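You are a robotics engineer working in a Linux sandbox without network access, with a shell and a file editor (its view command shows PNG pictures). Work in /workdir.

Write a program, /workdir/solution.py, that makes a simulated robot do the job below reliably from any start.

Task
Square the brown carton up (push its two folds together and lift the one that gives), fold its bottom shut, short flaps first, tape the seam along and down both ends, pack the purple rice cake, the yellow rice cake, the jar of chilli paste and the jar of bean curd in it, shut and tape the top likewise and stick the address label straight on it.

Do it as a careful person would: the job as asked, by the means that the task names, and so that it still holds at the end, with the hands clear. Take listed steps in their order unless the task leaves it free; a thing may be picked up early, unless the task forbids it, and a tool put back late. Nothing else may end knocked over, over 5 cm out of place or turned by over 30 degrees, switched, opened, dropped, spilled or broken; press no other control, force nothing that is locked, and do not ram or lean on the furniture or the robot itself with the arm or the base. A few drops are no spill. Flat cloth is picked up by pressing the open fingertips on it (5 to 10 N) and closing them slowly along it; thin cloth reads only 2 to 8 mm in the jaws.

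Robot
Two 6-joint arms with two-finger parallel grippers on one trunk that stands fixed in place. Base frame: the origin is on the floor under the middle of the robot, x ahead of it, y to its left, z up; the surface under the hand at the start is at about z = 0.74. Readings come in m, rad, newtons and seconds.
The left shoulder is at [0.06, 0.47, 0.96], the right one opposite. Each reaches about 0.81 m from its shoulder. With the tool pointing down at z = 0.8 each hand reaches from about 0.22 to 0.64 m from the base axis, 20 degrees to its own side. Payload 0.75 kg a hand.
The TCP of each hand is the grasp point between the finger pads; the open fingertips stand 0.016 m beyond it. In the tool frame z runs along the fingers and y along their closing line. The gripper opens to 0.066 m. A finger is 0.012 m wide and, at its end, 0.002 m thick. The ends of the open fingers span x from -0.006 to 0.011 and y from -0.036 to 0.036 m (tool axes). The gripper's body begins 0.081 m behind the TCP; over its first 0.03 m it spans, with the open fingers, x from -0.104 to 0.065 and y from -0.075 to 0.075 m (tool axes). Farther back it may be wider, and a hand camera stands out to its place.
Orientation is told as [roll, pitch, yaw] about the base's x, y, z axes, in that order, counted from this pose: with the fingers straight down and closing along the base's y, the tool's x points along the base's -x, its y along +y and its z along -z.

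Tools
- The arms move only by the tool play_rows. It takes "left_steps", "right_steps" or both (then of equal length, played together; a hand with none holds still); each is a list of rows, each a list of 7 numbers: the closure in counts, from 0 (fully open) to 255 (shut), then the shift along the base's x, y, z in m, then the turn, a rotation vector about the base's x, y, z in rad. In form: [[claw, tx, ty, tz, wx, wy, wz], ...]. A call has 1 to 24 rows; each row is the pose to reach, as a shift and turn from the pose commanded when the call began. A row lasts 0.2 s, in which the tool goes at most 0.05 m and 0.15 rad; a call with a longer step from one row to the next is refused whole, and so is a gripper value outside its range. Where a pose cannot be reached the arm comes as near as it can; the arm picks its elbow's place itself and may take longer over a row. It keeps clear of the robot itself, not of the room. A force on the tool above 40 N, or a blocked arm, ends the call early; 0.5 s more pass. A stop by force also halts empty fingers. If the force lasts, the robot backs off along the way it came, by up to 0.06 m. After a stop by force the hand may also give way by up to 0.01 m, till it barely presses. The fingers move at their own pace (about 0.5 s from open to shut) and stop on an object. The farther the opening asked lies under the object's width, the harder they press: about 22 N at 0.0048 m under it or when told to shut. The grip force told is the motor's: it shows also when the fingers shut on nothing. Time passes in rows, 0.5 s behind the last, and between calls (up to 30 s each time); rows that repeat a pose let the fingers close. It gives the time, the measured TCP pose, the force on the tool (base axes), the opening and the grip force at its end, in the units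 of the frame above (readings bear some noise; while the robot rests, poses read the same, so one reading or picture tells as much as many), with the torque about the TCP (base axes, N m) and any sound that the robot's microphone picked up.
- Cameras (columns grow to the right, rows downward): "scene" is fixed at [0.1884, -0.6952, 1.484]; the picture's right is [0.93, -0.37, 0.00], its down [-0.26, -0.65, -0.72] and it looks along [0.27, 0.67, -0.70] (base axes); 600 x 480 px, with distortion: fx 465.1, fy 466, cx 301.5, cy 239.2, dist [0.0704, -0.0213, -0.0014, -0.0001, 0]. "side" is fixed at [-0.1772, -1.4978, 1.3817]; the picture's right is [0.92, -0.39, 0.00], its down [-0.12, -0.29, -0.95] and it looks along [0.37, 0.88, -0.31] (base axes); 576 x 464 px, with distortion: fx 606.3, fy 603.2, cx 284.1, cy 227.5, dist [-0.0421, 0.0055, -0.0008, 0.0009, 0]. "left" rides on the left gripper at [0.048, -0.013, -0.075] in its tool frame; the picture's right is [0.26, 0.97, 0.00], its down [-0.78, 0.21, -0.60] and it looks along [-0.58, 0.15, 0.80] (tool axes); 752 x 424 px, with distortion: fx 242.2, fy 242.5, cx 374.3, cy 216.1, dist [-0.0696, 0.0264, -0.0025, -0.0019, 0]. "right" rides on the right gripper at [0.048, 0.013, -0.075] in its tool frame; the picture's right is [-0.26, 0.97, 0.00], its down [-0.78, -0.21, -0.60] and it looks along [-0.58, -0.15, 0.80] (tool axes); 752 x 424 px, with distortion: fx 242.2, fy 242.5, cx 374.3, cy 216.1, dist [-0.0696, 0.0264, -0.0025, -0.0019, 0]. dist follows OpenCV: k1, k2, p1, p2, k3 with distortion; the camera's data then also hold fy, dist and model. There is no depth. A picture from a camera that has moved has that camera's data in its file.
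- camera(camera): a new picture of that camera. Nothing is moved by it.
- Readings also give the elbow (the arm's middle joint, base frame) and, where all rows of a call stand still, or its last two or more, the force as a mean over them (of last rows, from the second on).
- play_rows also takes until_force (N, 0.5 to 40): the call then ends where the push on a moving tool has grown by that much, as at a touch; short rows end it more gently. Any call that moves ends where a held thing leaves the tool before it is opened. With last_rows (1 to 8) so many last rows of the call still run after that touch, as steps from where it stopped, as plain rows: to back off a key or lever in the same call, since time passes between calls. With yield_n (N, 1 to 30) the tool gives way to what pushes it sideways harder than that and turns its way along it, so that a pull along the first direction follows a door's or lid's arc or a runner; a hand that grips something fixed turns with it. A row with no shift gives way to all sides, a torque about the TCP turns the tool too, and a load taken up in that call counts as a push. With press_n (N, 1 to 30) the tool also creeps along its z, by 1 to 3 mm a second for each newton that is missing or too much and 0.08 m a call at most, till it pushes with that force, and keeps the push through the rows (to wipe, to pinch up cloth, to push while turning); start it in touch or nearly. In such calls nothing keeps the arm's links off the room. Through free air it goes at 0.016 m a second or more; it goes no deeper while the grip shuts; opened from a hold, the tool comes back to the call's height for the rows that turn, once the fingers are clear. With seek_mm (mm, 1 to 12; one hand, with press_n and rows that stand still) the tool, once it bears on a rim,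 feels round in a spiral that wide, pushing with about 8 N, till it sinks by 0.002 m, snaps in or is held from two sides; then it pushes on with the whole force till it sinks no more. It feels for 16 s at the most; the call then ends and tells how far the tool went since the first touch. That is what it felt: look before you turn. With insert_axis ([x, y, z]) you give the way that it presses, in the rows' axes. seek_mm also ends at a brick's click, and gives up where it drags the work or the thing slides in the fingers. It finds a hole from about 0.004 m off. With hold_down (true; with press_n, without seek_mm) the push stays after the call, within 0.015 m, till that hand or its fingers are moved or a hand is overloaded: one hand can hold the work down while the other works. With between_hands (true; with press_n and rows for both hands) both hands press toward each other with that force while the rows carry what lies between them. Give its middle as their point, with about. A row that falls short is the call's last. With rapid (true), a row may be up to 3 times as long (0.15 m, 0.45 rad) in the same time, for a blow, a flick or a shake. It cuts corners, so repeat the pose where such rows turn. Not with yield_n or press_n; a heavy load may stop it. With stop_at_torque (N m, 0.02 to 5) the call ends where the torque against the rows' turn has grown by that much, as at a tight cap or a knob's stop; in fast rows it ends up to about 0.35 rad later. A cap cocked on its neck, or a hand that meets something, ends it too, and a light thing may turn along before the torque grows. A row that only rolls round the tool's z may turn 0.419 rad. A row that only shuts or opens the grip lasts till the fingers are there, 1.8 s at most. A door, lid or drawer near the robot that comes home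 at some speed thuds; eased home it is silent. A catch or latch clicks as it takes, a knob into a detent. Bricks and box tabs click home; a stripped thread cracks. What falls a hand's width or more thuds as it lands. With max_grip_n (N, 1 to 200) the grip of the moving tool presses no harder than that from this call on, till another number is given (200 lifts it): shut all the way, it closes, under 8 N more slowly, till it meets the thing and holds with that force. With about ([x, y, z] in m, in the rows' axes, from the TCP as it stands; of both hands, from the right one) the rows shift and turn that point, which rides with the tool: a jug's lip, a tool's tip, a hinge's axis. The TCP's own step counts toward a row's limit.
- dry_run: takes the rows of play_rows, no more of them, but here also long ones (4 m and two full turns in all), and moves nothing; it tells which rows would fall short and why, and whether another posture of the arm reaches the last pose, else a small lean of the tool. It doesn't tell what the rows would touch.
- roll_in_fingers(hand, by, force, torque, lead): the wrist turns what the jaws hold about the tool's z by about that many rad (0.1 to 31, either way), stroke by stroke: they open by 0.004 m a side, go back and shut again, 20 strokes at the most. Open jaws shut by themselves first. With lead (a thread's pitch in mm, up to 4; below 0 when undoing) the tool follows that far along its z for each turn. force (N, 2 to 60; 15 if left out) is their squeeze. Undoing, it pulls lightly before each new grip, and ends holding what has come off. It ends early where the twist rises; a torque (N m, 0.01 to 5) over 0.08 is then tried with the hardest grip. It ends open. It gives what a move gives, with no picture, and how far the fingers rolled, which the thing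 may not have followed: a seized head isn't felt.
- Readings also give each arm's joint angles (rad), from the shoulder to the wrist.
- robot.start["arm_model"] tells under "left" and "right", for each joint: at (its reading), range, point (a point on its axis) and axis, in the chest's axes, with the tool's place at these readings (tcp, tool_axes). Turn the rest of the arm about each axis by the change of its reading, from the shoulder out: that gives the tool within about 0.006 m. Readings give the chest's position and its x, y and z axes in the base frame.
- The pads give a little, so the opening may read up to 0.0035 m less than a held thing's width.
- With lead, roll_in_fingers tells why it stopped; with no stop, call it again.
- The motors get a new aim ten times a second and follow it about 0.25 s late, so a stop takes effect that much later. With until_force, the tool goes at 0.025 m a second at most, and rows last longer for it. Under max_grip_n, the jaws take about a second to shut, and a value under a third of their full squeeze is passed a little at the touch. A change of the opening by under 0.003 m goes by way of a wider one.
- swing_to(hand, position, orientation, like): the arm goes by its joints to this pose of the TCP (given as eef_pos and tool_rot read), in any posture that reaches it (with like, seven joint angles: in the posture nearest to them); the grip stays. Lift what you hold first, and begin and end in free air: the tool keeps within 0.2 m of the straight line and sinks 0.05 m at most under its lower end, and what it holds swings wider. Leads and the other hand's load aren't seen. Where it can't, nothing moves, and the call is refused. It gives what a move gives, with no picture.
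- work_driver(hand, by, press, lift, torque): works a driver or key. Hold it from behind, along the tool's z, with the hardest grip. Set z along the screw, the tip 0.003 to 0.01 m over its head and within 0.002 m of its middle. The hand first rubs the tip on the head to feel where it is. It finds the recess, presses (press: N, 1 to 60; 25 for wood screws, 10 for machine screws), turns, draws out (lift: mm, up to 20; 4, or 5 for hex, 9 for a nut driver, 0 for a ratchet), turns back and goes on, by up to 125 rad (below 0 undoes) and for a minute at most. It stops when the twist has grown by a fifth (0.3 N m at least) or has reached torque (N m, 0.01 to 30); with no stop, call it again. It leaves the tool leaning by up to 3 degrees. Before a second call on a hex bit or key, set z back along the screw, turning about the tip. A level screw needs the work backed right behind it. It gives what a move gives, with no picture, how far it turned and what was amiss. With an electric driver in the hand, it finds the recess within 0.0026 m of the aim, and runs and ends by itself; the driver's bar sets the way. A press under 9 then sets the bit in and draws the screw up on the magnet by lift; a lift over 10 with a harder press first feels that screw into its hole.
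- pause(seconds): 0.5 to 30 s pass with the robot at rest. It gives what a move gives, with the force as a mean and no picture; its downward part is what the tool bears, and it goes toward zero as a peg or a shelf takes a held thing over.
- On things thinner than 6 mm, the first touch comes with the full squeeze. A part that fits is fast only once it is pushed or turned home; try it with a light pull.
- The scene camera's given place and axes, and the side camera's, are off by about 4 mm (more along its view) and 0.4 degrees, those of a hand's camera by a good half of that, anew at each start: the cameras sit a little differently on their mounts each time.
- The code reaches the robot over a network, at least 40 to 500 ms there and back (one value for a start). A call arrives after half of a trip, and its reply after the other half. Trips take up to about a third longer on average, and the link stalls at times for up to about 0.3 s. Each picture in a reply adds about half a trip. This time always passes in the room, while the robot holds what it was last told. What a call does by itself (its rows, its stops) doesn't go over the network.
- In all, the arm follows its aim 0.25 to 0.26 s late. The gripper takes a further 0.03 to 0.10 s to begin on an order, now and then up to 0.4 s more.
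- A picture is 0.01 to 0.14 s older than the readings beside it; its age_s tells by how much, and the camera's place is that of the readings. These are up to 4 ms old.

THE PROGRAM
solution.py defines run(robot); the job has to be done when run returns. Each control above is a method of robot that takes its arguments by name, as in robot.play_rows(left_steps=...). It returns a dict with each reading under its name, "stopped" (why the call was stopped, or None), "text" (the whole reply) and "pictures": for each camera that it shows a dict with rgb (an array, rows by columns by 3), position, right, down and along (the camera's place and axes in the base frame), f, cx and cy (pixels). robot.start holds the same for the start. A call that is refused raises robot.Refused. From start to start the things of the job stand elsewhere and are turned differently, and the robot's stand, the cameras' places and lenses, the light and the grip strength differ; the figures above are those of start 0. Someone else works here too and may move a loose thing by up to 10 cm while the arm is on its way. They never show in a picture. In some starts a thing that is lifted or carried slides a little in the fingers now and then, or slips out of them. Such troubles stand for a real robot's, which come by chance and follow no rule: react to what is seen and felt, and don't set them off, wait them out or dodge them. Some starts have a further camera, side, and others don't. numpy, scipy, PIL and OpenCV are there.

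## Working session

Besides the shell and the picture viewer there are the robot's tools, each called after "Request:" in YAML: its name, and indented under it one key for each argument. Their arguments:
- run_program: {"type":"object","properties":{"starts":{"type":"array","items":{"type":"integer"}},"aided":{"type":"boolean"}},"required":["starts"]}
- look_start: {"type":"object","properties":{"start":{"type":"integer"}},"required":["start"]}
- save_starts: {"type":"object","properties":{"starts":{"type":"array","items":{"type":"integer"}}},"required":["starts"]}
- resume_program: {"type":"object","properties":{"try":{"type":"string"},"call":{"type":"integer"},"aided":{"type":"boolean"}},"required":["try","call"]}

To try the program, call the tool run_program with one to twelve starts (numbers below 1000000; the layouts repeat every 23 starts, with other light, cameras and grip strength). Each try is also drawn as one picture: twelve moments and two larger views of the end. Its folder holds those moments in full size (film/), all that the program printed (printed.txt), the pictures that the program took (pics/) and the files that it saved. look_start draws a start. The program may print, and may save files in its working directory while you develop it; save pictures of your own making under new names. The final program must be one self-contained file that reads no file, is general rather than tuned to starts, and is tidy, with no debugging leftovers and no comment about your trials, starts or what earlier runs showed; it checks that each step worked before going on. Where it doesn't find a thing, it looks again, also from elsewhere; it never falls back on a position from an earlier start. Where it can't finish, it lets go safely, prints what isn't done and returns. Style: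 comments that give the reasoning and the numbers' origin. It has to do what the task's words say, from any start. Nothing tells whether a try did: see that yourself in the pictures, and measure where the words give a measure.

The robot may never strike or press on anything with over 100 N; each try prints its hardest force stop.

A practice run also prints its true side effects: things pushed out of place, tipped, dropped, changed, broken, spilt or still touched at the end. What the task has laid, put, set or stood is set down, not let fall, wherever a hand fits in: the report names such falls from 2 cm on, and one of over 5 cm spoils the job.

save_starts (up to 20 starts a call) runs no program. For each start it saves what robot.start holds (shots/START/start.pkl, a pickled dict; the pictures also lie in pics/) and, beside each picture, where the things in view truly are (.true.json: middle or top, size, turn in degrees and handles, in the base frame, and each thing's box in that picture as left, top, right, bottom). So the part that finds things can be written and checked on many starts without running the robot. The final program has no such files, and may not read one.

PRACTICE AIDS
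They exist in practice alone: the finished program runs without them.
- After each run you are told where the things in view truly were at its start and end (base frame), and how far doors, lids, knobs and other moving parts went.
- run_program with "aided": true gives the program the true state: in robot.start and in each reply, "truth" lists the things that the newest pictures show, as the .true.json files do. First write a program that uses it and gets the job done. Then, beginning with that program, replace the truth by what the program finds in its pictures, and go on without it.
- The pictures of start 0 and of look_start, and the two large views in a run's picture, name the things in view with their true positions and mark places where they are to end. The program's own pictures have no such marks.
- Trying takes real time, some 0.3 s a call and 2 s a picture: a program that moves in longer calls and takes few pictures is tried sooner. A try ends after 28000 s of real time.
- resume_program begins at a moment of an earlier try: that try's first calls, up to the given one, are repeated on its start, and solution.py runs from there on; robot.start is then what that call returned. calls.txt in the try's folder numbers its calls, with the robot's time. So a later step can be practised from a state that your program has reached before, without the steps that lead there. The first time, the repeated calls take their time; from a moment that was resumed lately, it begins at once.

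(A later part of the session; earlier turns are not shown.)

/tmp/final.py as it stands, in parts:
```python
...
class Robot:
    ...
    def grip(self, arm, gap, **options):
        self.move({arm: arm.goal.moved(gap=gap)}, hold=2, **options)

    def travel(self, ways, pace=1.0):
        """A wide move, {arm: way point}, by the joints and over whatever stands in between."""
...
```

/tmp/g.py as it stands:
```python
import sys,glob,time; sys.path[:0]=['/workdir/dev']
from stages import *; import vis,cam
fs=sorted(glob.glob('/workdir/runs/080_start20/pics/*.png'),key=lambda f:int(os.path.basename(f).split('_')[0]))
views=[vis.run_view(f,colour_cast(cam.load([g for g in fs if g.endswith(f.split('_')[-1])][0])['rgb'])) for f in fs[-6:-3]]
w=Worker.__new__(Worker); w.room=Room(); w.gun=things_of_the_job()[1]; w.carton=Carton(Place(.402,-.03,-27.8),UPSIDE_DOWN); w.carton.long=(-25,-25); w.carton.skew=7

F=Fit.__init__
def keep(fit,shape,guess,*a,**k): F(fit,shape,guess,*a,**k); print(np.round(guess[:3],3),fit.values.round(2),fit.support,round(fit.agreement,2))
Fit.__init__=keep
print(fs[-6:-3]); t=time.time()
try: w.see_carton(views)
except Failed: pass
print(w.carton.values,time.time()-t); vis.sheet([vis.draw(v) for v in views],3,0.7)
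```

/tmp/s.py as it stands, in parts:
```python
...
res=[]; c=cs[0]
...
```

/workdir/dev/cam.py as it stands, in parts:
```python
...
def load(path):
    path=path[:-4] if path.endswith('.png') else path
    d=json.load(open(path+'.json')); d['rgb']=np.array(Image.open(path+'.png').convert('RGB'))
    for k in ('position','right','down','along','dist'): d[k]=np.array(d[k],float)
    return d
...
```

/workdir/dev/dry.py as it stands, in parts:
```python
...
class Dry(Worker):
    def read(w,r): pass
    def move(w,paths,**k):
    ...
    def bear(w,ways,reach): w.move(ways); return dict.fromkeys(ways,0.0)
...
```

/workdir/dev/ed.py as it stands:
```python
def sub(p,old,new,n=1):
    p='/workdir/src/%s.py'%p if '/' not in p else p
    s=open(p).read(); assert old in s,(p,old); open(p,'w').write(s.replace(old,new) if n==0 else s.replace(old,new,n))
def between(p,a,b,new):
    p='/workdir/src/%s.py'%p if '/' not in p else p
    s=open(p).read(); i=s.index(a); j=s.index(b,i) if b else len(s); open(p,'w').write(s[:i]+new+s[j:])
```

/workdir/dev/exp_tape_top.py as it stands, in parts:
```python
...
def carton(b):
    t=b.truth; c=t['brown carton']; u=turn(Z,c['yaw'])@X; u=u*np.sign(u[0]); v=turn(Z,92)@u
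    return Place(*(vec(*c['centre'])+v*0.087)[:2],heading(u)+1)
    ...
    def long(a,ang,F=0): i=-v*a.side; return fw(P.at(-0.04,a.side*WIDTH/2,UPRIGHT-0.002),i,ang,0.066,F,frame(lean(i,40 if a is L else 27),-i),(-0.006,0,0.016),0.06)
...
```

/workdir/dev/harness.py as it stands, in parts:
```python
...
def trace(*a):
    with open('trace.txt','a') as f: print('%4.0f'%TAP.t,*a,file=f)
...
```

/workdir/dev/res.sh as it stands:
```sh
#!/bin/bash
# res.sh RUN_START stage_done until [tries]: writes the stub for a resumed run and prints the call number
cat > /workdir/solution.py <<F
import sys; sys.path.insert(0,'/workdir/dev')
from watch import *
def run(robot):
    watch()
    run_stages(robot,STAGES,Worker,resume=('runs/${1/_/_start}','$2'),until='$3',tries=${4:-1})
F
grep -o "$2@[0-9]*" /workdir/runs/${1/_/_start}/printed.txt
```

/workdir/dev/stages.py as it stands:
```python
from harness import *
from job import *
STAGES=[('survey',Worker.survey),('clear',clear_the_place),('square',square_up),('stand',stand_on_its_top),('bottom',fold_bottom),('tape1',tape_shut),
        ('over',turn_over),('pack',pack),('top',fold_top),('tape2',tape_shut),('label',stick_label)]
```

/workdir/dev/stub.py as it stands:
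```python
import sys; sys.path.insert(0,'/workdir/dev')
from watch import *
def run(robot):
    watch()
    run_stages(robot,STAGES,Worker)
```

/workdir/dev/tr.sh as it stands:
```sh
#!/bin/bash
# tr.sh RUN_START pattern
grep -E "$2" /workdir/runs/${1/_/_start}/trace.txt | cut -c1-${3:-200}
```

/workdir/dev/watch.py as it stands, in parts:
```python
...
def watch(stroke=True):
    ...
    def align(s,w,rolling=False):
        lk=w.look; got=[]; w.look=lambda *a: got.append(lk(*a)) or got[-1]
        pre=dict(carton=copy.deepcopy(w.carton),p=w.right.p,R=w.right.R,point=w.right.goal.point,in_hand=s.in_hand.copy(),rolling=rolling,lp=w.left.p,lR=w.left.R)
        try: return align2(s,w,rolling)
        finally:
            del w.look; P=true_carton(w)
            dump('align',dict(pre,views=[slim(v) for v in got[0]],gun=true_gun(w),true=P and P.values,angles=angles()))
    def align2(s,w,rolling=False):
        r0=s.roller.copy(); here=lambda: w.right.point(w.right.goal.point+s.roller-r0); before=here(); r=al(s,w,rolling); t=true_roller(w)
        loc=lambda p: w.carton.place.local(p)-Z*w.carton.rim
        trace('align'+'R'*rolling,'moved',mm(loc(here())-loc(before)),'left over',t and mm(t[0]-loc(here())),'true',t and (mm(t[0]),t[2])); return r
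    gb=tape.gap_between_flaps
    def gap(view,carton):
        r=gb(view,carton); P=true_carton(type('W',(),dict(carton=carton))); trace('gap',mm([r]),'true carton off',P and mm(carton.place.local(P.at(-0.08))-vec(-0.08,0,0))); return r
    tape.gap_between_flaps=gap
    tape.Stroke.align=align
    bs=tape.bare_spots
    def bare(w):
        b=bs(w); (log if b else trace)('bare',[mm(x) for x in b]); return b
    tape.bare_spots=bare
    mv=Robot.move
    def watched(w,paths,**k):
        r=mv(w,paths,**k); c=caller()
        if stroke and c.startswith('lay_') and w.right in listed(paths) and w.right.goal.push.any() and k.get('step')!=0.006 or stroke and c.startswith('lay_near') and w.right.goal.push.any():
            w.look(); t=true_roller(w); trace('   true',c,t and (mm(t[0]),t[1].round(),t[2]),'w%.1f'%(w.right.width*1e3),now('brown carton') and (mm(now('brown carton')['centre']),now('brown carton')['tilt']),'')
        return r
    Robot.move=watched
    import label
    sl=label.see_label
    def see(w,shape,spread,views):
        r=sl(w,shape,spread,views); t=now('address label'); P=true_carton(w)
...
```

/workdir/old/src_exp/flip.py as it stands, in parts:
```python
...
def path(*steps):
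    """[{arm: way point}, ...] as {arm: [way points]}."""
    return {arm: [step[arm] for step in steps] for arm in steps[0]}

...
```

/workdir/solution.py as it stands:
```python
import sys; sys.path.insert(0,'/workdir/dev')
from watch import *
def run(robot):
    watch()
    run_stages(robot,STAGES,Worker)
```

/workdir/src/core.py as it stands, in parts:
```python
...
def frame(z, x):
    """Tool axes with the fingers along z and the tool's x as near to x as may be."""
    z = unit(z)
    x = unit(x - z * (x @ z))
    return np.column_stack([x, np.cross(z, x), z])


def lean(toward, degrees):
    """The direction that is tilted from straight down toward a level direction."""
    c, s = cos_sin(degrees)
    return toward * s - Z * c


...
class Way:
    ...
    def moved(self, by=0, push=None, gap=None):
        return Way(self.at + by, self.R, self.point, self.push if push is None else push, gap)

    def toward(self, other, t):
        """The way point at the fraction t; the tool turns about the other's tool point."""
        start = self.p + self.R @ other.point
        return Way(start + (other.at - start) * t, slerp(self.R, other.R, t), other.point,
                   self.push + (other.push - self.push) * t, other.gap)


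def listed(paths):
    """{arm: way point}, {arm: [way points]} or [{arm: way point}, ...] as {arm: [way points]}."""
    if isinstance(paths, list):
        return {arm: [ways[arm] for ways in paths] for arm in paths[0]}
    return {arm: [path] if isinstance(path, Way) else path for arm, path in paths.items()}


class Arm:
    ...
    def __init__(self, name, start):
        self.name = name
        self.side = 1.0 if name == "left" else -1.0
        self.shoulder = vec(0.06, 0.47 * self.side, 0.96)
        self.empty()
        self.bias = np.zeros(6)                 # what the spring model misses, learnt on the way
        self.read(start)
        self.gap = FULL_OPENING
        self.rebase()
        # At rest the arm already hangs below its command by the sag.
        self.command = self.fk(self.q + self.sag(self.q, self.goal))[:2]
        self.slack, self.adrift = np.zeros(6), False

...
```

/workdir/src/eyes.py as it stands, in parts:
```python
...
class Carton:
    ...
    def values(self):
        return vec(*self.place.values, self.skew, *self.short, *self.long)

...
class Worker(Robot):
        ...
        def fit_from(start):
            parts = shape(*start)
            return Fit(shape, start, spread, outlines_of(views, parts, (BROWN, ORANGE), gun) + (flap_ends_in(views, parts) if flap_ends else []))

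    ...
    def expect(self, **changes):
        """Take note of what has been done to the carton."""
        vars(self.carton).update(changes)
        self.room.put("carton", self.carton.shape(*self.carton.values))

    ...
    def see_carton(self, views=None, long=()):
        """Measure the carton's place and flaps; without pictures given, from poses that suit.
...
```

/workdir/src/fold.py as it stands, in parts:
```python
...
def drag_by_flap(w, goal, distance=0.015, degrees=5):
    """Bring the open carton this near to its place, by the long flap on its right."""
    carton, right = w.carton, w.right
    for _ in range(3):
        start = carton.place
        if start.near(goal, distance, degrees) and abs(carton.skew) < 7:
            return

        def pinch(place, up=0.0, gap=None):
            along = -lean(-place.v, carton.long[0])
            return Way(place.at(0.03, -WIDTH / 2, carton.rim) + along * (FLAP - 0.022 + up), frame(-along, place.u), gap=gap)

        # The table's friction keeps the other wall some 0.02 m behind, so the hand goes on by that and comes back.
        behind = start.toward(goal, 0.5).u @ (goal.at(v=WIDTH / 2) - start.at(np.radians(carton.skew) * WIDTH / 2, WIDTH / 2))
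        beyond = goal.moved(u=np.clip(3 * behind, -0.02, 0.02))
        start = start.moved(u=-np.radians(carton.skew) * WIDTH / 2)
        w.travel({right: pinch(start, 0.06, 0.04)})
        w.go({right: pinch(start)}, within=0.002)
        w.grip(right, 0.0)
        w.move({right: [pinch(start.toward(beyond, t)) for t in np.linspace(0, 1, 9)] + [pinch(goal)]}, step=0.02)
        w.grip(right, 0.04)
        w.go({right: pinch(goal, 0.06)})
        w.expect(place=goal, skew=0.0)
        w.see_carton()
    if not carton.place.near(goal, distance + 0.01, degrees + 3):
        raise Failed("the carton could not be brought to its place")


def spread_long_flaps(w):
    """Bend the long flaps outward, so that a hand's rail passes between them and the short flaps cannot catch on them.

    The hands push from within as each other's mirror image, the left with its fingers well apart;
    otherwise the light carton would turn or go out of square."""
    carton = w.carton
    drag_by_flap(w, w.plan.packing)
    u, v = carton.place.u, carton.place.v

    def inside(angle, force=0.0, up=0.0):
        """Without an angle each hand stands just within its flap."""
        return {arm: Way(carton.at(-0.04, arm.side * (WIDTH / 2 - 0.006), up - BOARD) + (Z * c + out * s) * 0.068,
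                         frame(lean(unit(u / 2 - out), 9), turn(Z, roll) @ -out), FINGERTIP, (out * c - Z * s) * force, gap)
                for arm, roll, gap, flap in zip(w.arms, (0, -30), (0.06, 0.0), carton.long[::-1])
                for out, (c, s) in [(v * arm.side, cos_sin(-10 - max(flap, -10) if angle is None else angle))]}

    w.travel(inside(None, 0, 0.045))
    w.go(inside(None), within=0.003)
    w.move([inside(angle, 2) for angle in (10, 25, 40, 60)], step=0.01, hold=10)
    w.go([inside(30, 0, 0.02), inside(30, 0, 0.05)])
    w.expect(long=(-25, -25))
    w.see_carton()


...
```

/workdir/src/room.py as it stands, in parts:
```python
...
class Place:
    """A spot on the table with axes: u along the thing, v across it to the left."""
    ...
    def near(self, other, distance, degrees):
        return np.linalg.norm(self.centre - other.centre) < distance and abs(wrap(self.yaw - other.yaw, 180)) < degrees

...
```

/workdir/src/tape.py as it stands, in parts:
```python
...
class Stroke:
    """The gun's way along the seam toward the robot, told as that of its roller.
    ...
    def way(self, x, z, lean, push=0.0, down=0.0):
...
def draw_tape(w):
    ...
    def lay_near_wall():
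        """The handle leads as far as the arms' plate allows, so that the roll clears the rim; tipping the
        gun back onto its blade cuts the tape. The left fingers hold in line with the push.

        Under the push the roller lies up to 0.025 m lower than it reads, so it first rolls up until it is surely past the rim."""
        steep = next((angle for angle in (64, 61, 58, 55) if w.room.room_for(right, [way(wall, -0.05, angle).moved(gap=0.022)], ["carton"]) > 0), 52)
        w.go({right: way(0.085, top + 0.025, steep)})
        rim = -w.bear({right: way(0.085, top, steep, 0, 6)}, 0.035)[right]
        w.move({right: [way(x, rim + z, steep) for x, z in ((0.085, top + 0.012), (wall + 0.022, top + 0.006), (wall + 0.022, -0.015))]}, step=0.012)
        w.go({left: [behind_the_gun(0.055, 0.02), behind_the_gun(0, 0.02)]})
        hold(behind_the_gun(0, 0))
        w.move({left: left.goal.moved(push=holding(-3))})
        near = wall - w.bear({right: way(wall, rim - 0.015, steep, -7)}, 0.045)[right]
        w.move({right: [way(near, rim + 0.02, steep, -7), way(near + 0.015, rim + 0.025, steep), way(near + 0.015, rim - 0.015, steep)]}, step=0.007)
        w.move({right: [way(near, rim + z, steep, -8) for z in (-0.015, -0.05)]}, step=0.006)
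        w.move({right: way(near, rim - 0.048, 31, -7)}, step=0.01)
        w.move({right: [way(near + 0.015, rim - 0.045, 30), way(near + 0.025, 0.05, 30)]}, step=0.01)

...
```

View /workdir/pics/t.png

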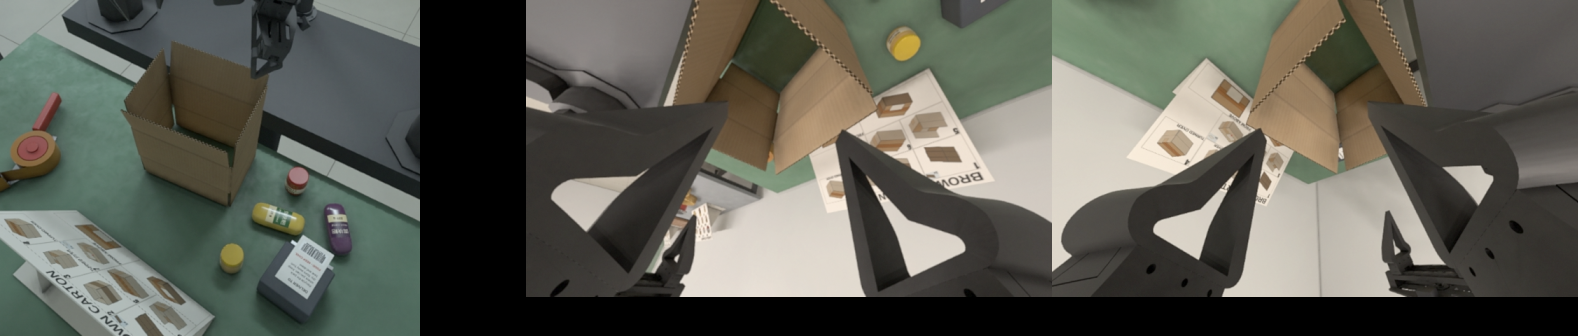

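```bash
cd /workdir; python3 - <<'E'
import sys; sys.path.insert(0,'dev')
from ed import *
between('eyes','''        if not Place(*best.values[:3]).near''','''        if best.support < 40''','''        # A fit that has come far began with the wrong outlines, so it is done again from there.
        before = guesses[0]
        for _ in range(3):
            if not Place(*best.values[:3]).near(Place(*before[:3]), 0.015, 5):
                before = best.values
                best = max(best, fit_from(vec(*before[:3], *guesses[0][3:])), fit_from(before), key=lambda fit: fit.support * fit.agreement)
''')
E
python3 /tmp/g.py | tail -4;  dev/res.sh 080_20 stand tape1 2
```

```text
[  0.349  -0.004 -84.139] [  0.35  -0.   -84.13   0.26  -0.78  -3.5  -20.47 -14.16] 429 0.73
[  0.349  -0.004 -84.139] [  0.35  -0.01 -84.28   0.04  -0.59  -3.76 -20.07 -14.14] 426 0.72
[  0.346  -0.004 -84.13    0.265  -0.784  -3.501 -20.474 -14.157] 9.295382499694824
(336, 1578, 3)
stand@164
```

Request:
resume_program:
  try: "runs/080_start20"
  call: 164
  aided: true

```text
start 20: the program ran to its end; ended at 922 s after 268 calls; force stops 0; side effects: none; picture: runs/083_start20/film.png
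truly, at the start (base frame, m): brown carton middle [0.473, 0.013, 0.742], turned -106.0 degrees; purple rice cake middle [0.328, 0.372, 0.758], turned -123.0 degrees; brown carton inside top [0.425, 0.026, 0.828], turned -106.0 degrees; yellow rice cake middle [0.391, 0.237, 0.758], turned 12.0 degrees; jar of chilli paste middle [0.282, 0.232, 0.769], turned 81.0 degrees; jar of bean curd middle [0.538, 0.193, 0.769], turned -71.0 degrees; address label middle [0.484, 0.337, 0.815], turned -96.0 degrees; brown carton front bottom flap middle [0.378, 0.04, 0.742], turned to 0.0 degrees (shut 90.0, open 0.0); brown carton left bottom flap middle [0.391, 0.072, 0.749], turned to 0.0 degrees (shut 90.0, open 0.0); brown carton back bottom flap middle [0.332, -0.124, 0.752], turned to 0.0 degrees (shut 90.0, open 0.0); brown carton left wall middle [0.483, 0.047, 0.749], turned to 2.0 degrees (shut 90.0, open 0.0); brown carton back wall middle [0.427, -0.151, 0.752], turned to 178.0 degrees (shut 90.0, open 0.0); brown carton right bottom flap middle [0.326, -0.159, 0.745], turned to -0.0 degrees (shut 90.0, open 0.0); brown carton right wall middle [0.418, -0.185, 0.745], turned to 2.0 degrees (shut 90.0, open 0.0); label feeder middle [0.51, 0.335, 0.777], turned -96.0 degrees; brown carton front top flap middle [0.568, -0.014, 0.742], turned to 0.0 degrees (shut 90.0, open 0.0)
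truly, at the end (base frame, m): brown carton middle [0.343, -0.141, 0.881], turned -24.0 degrees; purple rice cake middle [0.341, 0.366, 0.758], turned -57.0 degrees; brown carton inside top [0.379, -0.062, 0.931], turned -24.0 degrees; yellow rice cake middle [0.391, 0.237, 0.758], turned 12.0 degrees; jar of chilli paste middle [0.282, 0.232, 0.769], turned 81.0 degrees; jar of bean curd middle [0.538, 0.193, 0.769], turned -71.0 degrees; address label middle [0.484, 0.337, 0.815], turned -96.0 degrees; brown carton right bottom flap middle [0.454, -0.093, 0.93], turned to 94.7 degrees (shut 90.0, open 0.0); brown carton left bottom flap middle [0.309, -0.032, 0.929], turned to 95.9 degrees (shut 90.0, open 0.0); brown carton right wall middle [0.493, -0.112, 0.881], turned to 87.8 degrees (shut 90.0, open 0.0); brown carton front bottom flap middle [0.361, -0.101, 0.937], turned to 90.3 degrees (shut 90.0, open 0.0); brown carton left wall middle [0.27, -0.013, 0.881], turned to 87.8 degrees (shut 90.0, open 0.0); brown carton back bottom flap middle [0.402, -0.024, 0.937], turned to 90.4 degrees (shut 90.0, open 0.0); brown carton back wall middle [0.42, 0.015, 0.881], turned to 92.2 degrees (shut 90.0, open 0.0); brown carton right top flap middle [0.493, -0.112, 0.787], turned to 0.2 degrees (shut 90.0, open 0.0); brown carton left top flap middle [0.271, -0.013, 0.787], turned to 0.3 degrees (shut 90.0, open 0.0)
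truly, parts that move: brown carton front bottom flap turns from 90 (shut) to 0 (open) degrees: 0 at the start, -31.9 to 90.4 on the way, 90.3 at the end; brown carton left bottom flap turns from 90 (shut) to 0 (open) degrees: 0 at the start, -7.2 to 158.8 on the way, 95.9 at the end; brown carton back bottom flap turns from 90 (shut) to 0 (open) degrees: 0 at the start, -11.1 to 90.4 on the way, 90.4 at the end; brown carton left wall turns from 90 (shut) to 0 (open) degrees: 2 at the start, 2 to 135 on the way, 87.8 at the end; brown carton back wall turns from 90 (shut) to 0 (open) degrees: 178 at the start, 45 to 178 on the way, 92.2 at the end; brown carton right bottom flap turns from 90 (shut) to 0 (open) degrees: -0 at the start, -6.7 to 156.5 on the way, 94.7 at the end; brown carton right wall turns from 90 (shut) to 0 (open) degrees: 2 at the start, 2 to 135 on the way, 87.8 at the end; brown carton front top flap turns from 90 (shut) to 0 (open) degrees: 0 at the start, -6.2 to 3.1 on the way, -0.1 at the end
 396 (spread_long_flaps:103) the left hand is held up on its way
 396 FAILED in bottom  fold:135 fold:103
bottom@328 tape1@432
```

```bash
cd /workdir; dev/tr.sh 083_20 'carton \[|spread|align|true lay' 170 | sed -e 's/array//'
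```

```text
 311 carton [ 0.473 -0.076] [-84.   0.  -1.  -2.  -3.  18.] 548/0.88 true u2 v-2 yaw-0 tilt90 bbf=17 bw=90 fbf=-1 lbf=-2 ltf=0 lw=90 rbf=0 rtf=0 rw=90
 334 carton [ 0.401 -0.027] [-27.   7.  -3.  -0.  -3.  18.] 503/0.89 true u-8 v-3 yaw-1 tilt90 bbf=17 bw=97 fbf=-2 ftf=0 lbf=-1 ltf=0 lw=83 rbf=0 rw=83
 361 carton [ 0.401 -0.031] [-27.   9.  -3.  -0.  -3.  18.] 537/0.92 true u-9 v-2 yaw-1 tilt90 bbf=17 bw=99 fbf=-1 ftf=0 lbf=-1 ltf=0 lw=81 rbf=-0 rw=81
 383 carton [ 0.403 -0.029] [-27.   9.  -3.  -2.  -2.  18.] 494/0.89 true u-11 v-1 yaw-1 tilt90 bbf=17 bw=99 fbf=-1 ftf=-0 lbf=-1 ltf=0 lw=81 rbf=-1 rw=81
 394 #204 spread_long_flaps:102 l p387.7,29.5,1039.7 e-1,-1,1 F-2,3,-1 w60 | r p335.7,-73.0,1045.0 e1,0,-1 F-2,-4,-2 w0
 396 #205 spread_long_flaps:103 l p387.3,25.8,1014.4 e-2,-5,21 F3,-7,12 w60 | r p337.3,-71.7,1009.0 e2,1,8 F2,4,6 w0
 396 (spread_long_flaps:103) the left hand is held up on its way
 415 carton [ 0.404 -0.035] [-24.   9.  -3.  -2.  -2.  18.] 525/0.89 true u-10 v-1 yaw-1 tilt90 bbf=17 bw=99 fbf=-2 ftf=0 lbf=-1 ltf=0 lw=81 rbf=-1 rw=81
 438 carton [ 0.403 -0.03 ] [-28.   8.  -3.  -2.  -2.  18.] 538/0.90 true u-9 v-1 yaw-0 tilt90 bbf=17 bw=97 fbf=-1 ftf=0 lbf=-1 ltf=0 lw=83 rbf=-1 rw=83
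 462 carton [ 0.4   -0.027] [-27.   7.  -3.  -2.  -2.  18.] 537/0.91 true u-8 v-2 yaw-1 tilt90 bbf=17 bw=97 fbf=-1 ftf=-0 lbf=-1 ltf=0 lw=83 rbf=-1 rw=83
 488 carton [ 0.405 -0.031] [-27.   8.  -3.  -2.  -2.  18.] 541/0.90 true u-10 v-1 yaw-1 tilt90 bbf=17 bw=98 fbf=-1 ftf=-0 lbf=-1 ltf=0 lw=82 rbf=-1 rw=82
 499 #251 spread_long_flaps:102 l p390.7,27.0,1039.9 e-1,-2,1 F-4,4,-3 w60 | r p338.7,-75.1,1045.2 e1,-1,-1 F-2,-4,-2 w0
 501 #252 spread_long_flaps:103 l p388.2,21.8,1004.5 e-3,-7,11 F0,-4,11 w60 | r p340.5,-72.5,1010.8 e3,2,10 F2,4,6 w0
 502 #253 spread_long_flaps:103 l p388.5,24.1,1000.6 e-3,-5,7 F1,-4,12 w61 | r p338.8,-73.5,1006.1 e1,1,5 F1,2,12 w0
 503 #254 spread_long_flaps:103 l p389.8,27.4,996.4 e-2,-2,3 F-1,-5,14 w60 | r p336.0,-75.4,994.8 e-2,-1,-6 F1,3,7 w0
 505 #255 spread_long_flaps:103 l p389.4,27.6,995.9 e-2,-1,2 F-2,-4,13 w61 | r p336.9,-75.9,995.6 e-1,-1,-5 F0,0,-2 w0
 510 #256 spread_long_flaps:104 l p439.3,128.1,949.8 e6,19,-18 F1,-1,0 w60 | r p302.5,-140.5,955.4 e-4,-5,-12 F2,2,1 w0
 512 #257 spread_long_flaps:105 l p425.8,97.4,1027.4 e4,10,-15 F-4,4,-2 w60 | r p316.1,-115.4,1034.6 e-2,-2,-8 F-2,-3,-2 w0
 520 carton [0.428 0.001] [-27.   5.  -4.  -1. -29. -12.] 541/0.83 true u-9 v1 yaw-0 tilt90 bbf=-10 bw=96 fbf=-32 ftf=-1 lbf=-1 ltf=0 lw=84 rbf=-1 rw=84
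 544 carton [ 0.387 -0.079] [-84.   7.  -3.  -2. -30. -11.] 566/0.94 true u-11 v2 yaw0 tilt90 bbf=-10 bw=98 fbf=-30 lbf=-1 ltf=0 lw=82 rbf=-1 rtf=0 rw=82
 587 carton [ 0.392 -0.08 ] [-84.   1.  90.  90. -33. -11.] 508/0.85 true u-6 v-1 yaw0 tilt90 bbf=-10 bw=91 fbf=-30 lbf=96 ltf=0 lw=89 rbf=95 rtf=0 rw=89
 612 carton [ 0.361 -0.059] [-24.   3.  90.  90. -32. -10.] 464/0.83 true u2 v-5 yaw0 tilt90 bbf=-10 bw=92 fbf=-31 ftf=1 lbf=96 ltf=0 lw=88 rbf=95 rw=88
 639 carton [ 0.373 -0.07 ] [-25.   3.  90.  90. -30. -10.] 509/0.81 true u4 v-4 yaw-0 tilt90 bbf=-10 bw=92 fbf=-30 ftf=1 lbf=96 ltf=0 lw=88 rbf=95 rw=88
 665 carton [ 0.379 -0.071] [-25.   3.  90.  90. -29. -10.] 492/0.80 true u1 v-5 yaw-0 tilt90 bbf=-10 bw=92 fbf=-29 ftf=1 lbf=96 ltf=0 lw=88 rbf=95 rw=88
 702 carton [ 0.381 -0.071] [-24.   3.  90.  90.  52.  52.] 429/0.87 true u0 v0 yaw-0 tilt90 bbf=53 bw=92 fbf=53 ftf=-0 lbf=96 ltf=0 lw=88 rbf=95 rw=88
 702 carton [ 0.38 -0.07] [-24.   3.  90.  90.  53.  53.] 610/0.85 true u0 v0 yaw-0 tilt90 bbf=53 bw=92 fbf=53 ftf=-0 lbf=96 ltf=0 lw=88 rbf=95 rw=88
 765 align moved 4,-7,5 left over 3,-1,-3 true ('172,8,38', 11)
 783    true lay_far_wall:165 ('94,14,20', ([-0., -6.]), -18) w21.6 ('344,-152,881', 90) 
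 789 alignR moved -1,-9,0 left over 6,2,-4 true ('88,-2,13', 15)
 797 alignR moved 0,-3,0 left over 7,2,-4 true ('92,0,13', 16)
 810    true lay_top:181 ('73,-3,13', ([ 1., -0.]), 18) w21.8 ('344,-152,881', 90) 
 818    true lay_top:183 ('-67,2,13', ([ 0., -0.]), 23) w21.9 ('345,-151,881', 90) 
 838    true lay_near_wall:196 ('-87,10,13', ([0., 0.]), 68) w21.9 ('344,-153,881', 90) 
 840    true lay_near_wall:196 ('-85,10,13', ([-0., -0.]), 70) w21.9 ('344,-153,881', 90) 
 842    true lay_near_wall:196 ('-84,11,13', ([ 0., -0.]), 70) w22.0 ('344,-153,881', 90) 
 855    true lay_near_wall:201 ('-131,17,-23', ([ 2., -0.]), 64) w23.1 ('344,-154,881', 90) 
 857    true lay_near_wall:201 ('-132,16,-25', ([ 2., -0.]), 63) w23.1 ('344,-154,881', 90) 
 865    true lay_near_wall:203 ('-131,16,-58', ([-3., -5.]), 61) w24.4 ('344,-154,881', 90) 
 869    true lay_near_wall:204 ('-139,11,-52', ([-4., -3.]), 29) w24.7 ('345,-153,881', 90) 
 909 carton [ 0.378 -0.06 ] [-24.   3.  90.  90.  90.  90.] 359/0.82 true u0 v-2 yaw-0 tilt90 bbf=90 bw=92 fbf=90 ftf=-0 lbf=96 ltf=0 lw=88 rbf=95 rw=88
 909 carton [ 0.375 -0.063] [-23.   3.  90.  90.  90.  90.] 358/0.82 true u1 v0 yaw-1 tilt90 bbf=90 bw=92 fbf=90 ftf=-0 lbf=96 ltf=0 lw=88 rbf=95 rw=88
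```

```bash
cd /workdir; python3 dev/show.py 083_20 | cut -c1-330; sed -n 1,12p runs/083_start20/calls.txt; grep -n "^20[4-9] " runs/083_start20/calls.txt
```

```text
199r 201s 202l 203r 213s 214l 215r 227s 228l 229r 238s 239l 240r 244s 245l 246r 253s 254l 255r 264s 265l 266r 275s 276l 277r 288s 289l 290r 302s 303l 304r 312s 313l 314r 328s 329l 330r 338s 339l 340r 349s 350l 351r 360s 361l 362r 374s 375l 376r 379r 383r 395l 403s 404l 413s 417s 418l 422s 423l 428s 431s 439s 441s 443s 450s 452s 
1 2.9 s play_rows
2 3.5 s camera
3 4.5 s camera
4 7.4 s play_rows
5 8.0 s camera
6 9.0 s camera
7 9.8 s camera
8 20.3 s play_rows
9 20.9 s camera
10 23.0 s play_rows
11 24.3 s play_rows
12 26.2 s play_rows
204:204 394.1 s play_rows
205:205 395.7 s play_rows
206:206 396.2 s camera
207:207 397.1 s camera
208:208 397.9 s camera
209:209 400.2 s play_rows
```

```bash
cd /workdir; python3 dev/show.py 083_20 244 245 246 -c 3 -s 0.9
```

```text
(432, 2031, 3)
```

View /workdir/pics/t.png

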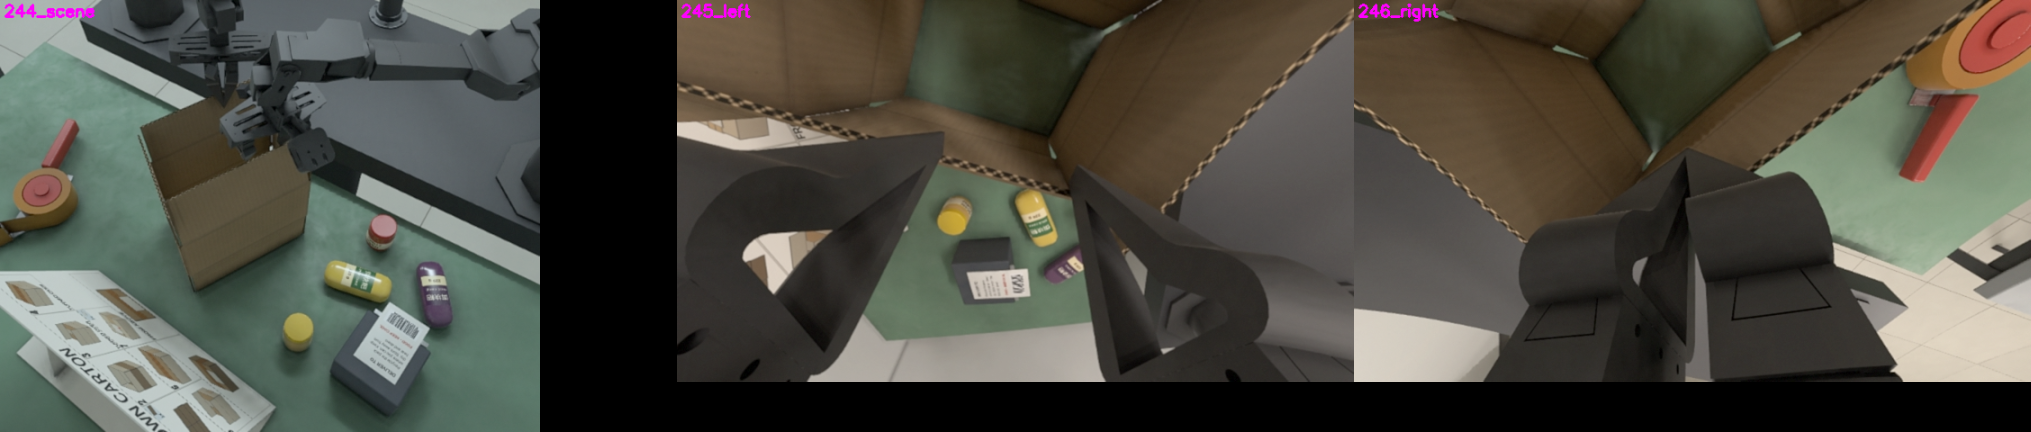

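```bash
cd /workdir; python3 - <<'E'
import sys; sys.path.insert(0,'dev')
from ed import *
between('fold','''    carton, right = w.carton, w.right
    for _ in range(3):
        start = carton.place''','''    if not carton.place.near(goal, distance + 0.01''','''    carton, right = w.carton, w.right

    def pinch(place, up=0.0, gap=None):
        along = -lean(-place.v, carton.long[0])
        return Way(place.at(0.03, -WIDTH / 2, carton.rim) + along * (FLAP - 0.022 + up), frame(-along, place.u), gap=gap)

    for _ in range(3):
        start, end = carton.place, goal.moved(yaw=-right.twist)
        if start.near(goal, distance, degrees):
            return
        w.travel({right: pinch(start, 0.06, 0.04)})
        w.go({right: pinch(start)}, within=0.002)
        w.grip(right, 0.0)
        w.move({right: [pinch(start.toward(end, t)) for t in np.linspace(0, 1, 9)]}, step=0.02)
        w.grip(right, 0.04)
        w.go({right: pinch(end, 0.06)})
        w.expect(place=goal)
        w.see_carton()
        # The flap lines up with the pads, so the carton shows by how much the hand is turned from its readings.
        right.twist = np.clip(right.twist + carton.place.yaw - goal.yaw, -7, 7)
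''')
sub('core','''        self.read(start)
''','''        self.twist = 0.0                        # degrees by which the hand is found to be turned about the vertical
        self.read(start)
''')
sub('fold','''    w.travel(inside(None, 0, 0.045))
    w.go(inside(None), within=0.003)
    w.move([inside(angle, 2) for angle in (10, 25, 40, 60)], step=0.01, hold=10)
''','''    w.travel(inside(None, 0, 0.055))
    w.go(inside(None, 0, 0.04), within=0.003)
    w.move([inside(None, 0, 0.008)] + [inside(angle, 2) for angle in (10, 25, 40, 60)], step=0.01, hold=10)
''')
sub('tape','''        rim = -w.bear({right: way(0.085, top, steep, 0, 6)}, 0.035)[right]
''','''        rim = -w.bear({right: way(0.085, top, steep, 0, 6)}, 0.035)[right]
        getattr(stroke, "probe", lambda w: 0)(w)  # dev
''')
sub('/workdir/dev/watch.py','''    tape.Stroke.align=align
''','''    tape.Stroke.align=align
    def probe(s,w):
        P=w.carton.place
        try: trace('probe'); copy.copy(s).align(w,True)
        except Failed: pass
        w.expect(place=P)
    tape.Stroke.probe=probe
''')
sub('/workdir/dev/watch.py','''        if stroke and c.startswith('lay_') and w.right in listed(paths) and w.right.goal.push.any() and k.get('step')!=0.006 or stroke and c.startswith('lay_near') and w.right.goal.push.any():''',
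'''        if stroke and c.startswith('lay_') and w.right in listed(paths) and w.right.goal.push.any() and traceback.extract_stack()[-2].name!='bear' and not(c.startswith('lay_far') and k.get('step')==0.006):''')
E
cp dev/stub.py solution.py
python3 dev/dry.py 3 | cut -c1-400
```

```text
3 t=866 flat [  0.445  -0.1   -95.   ] 11 pack -0.025 |
```

```bash
cd /workdir && ls && wc -l src/*.py && cat solution.py
```

```text
dev
old
pics
runs
shots
solution.py
src
start0
summ.py
   244 src/core.py
   333 src/eyes.py
   214 src/fold.py
   173 src/goods.py
    44 src/job.py
    88 src/label.py
   147 src/motion.py
    50 src/pack.py
   204 src/room.py
   189 src/sight.py
   272 src/square.py
   264 src/tape.py
  2222 total
import sys; sys.path.insert(0,'/workdir/dev')
from watch import *
def run(robot):
    watch()
    run_stages(robot,STAGES,Worker)
```

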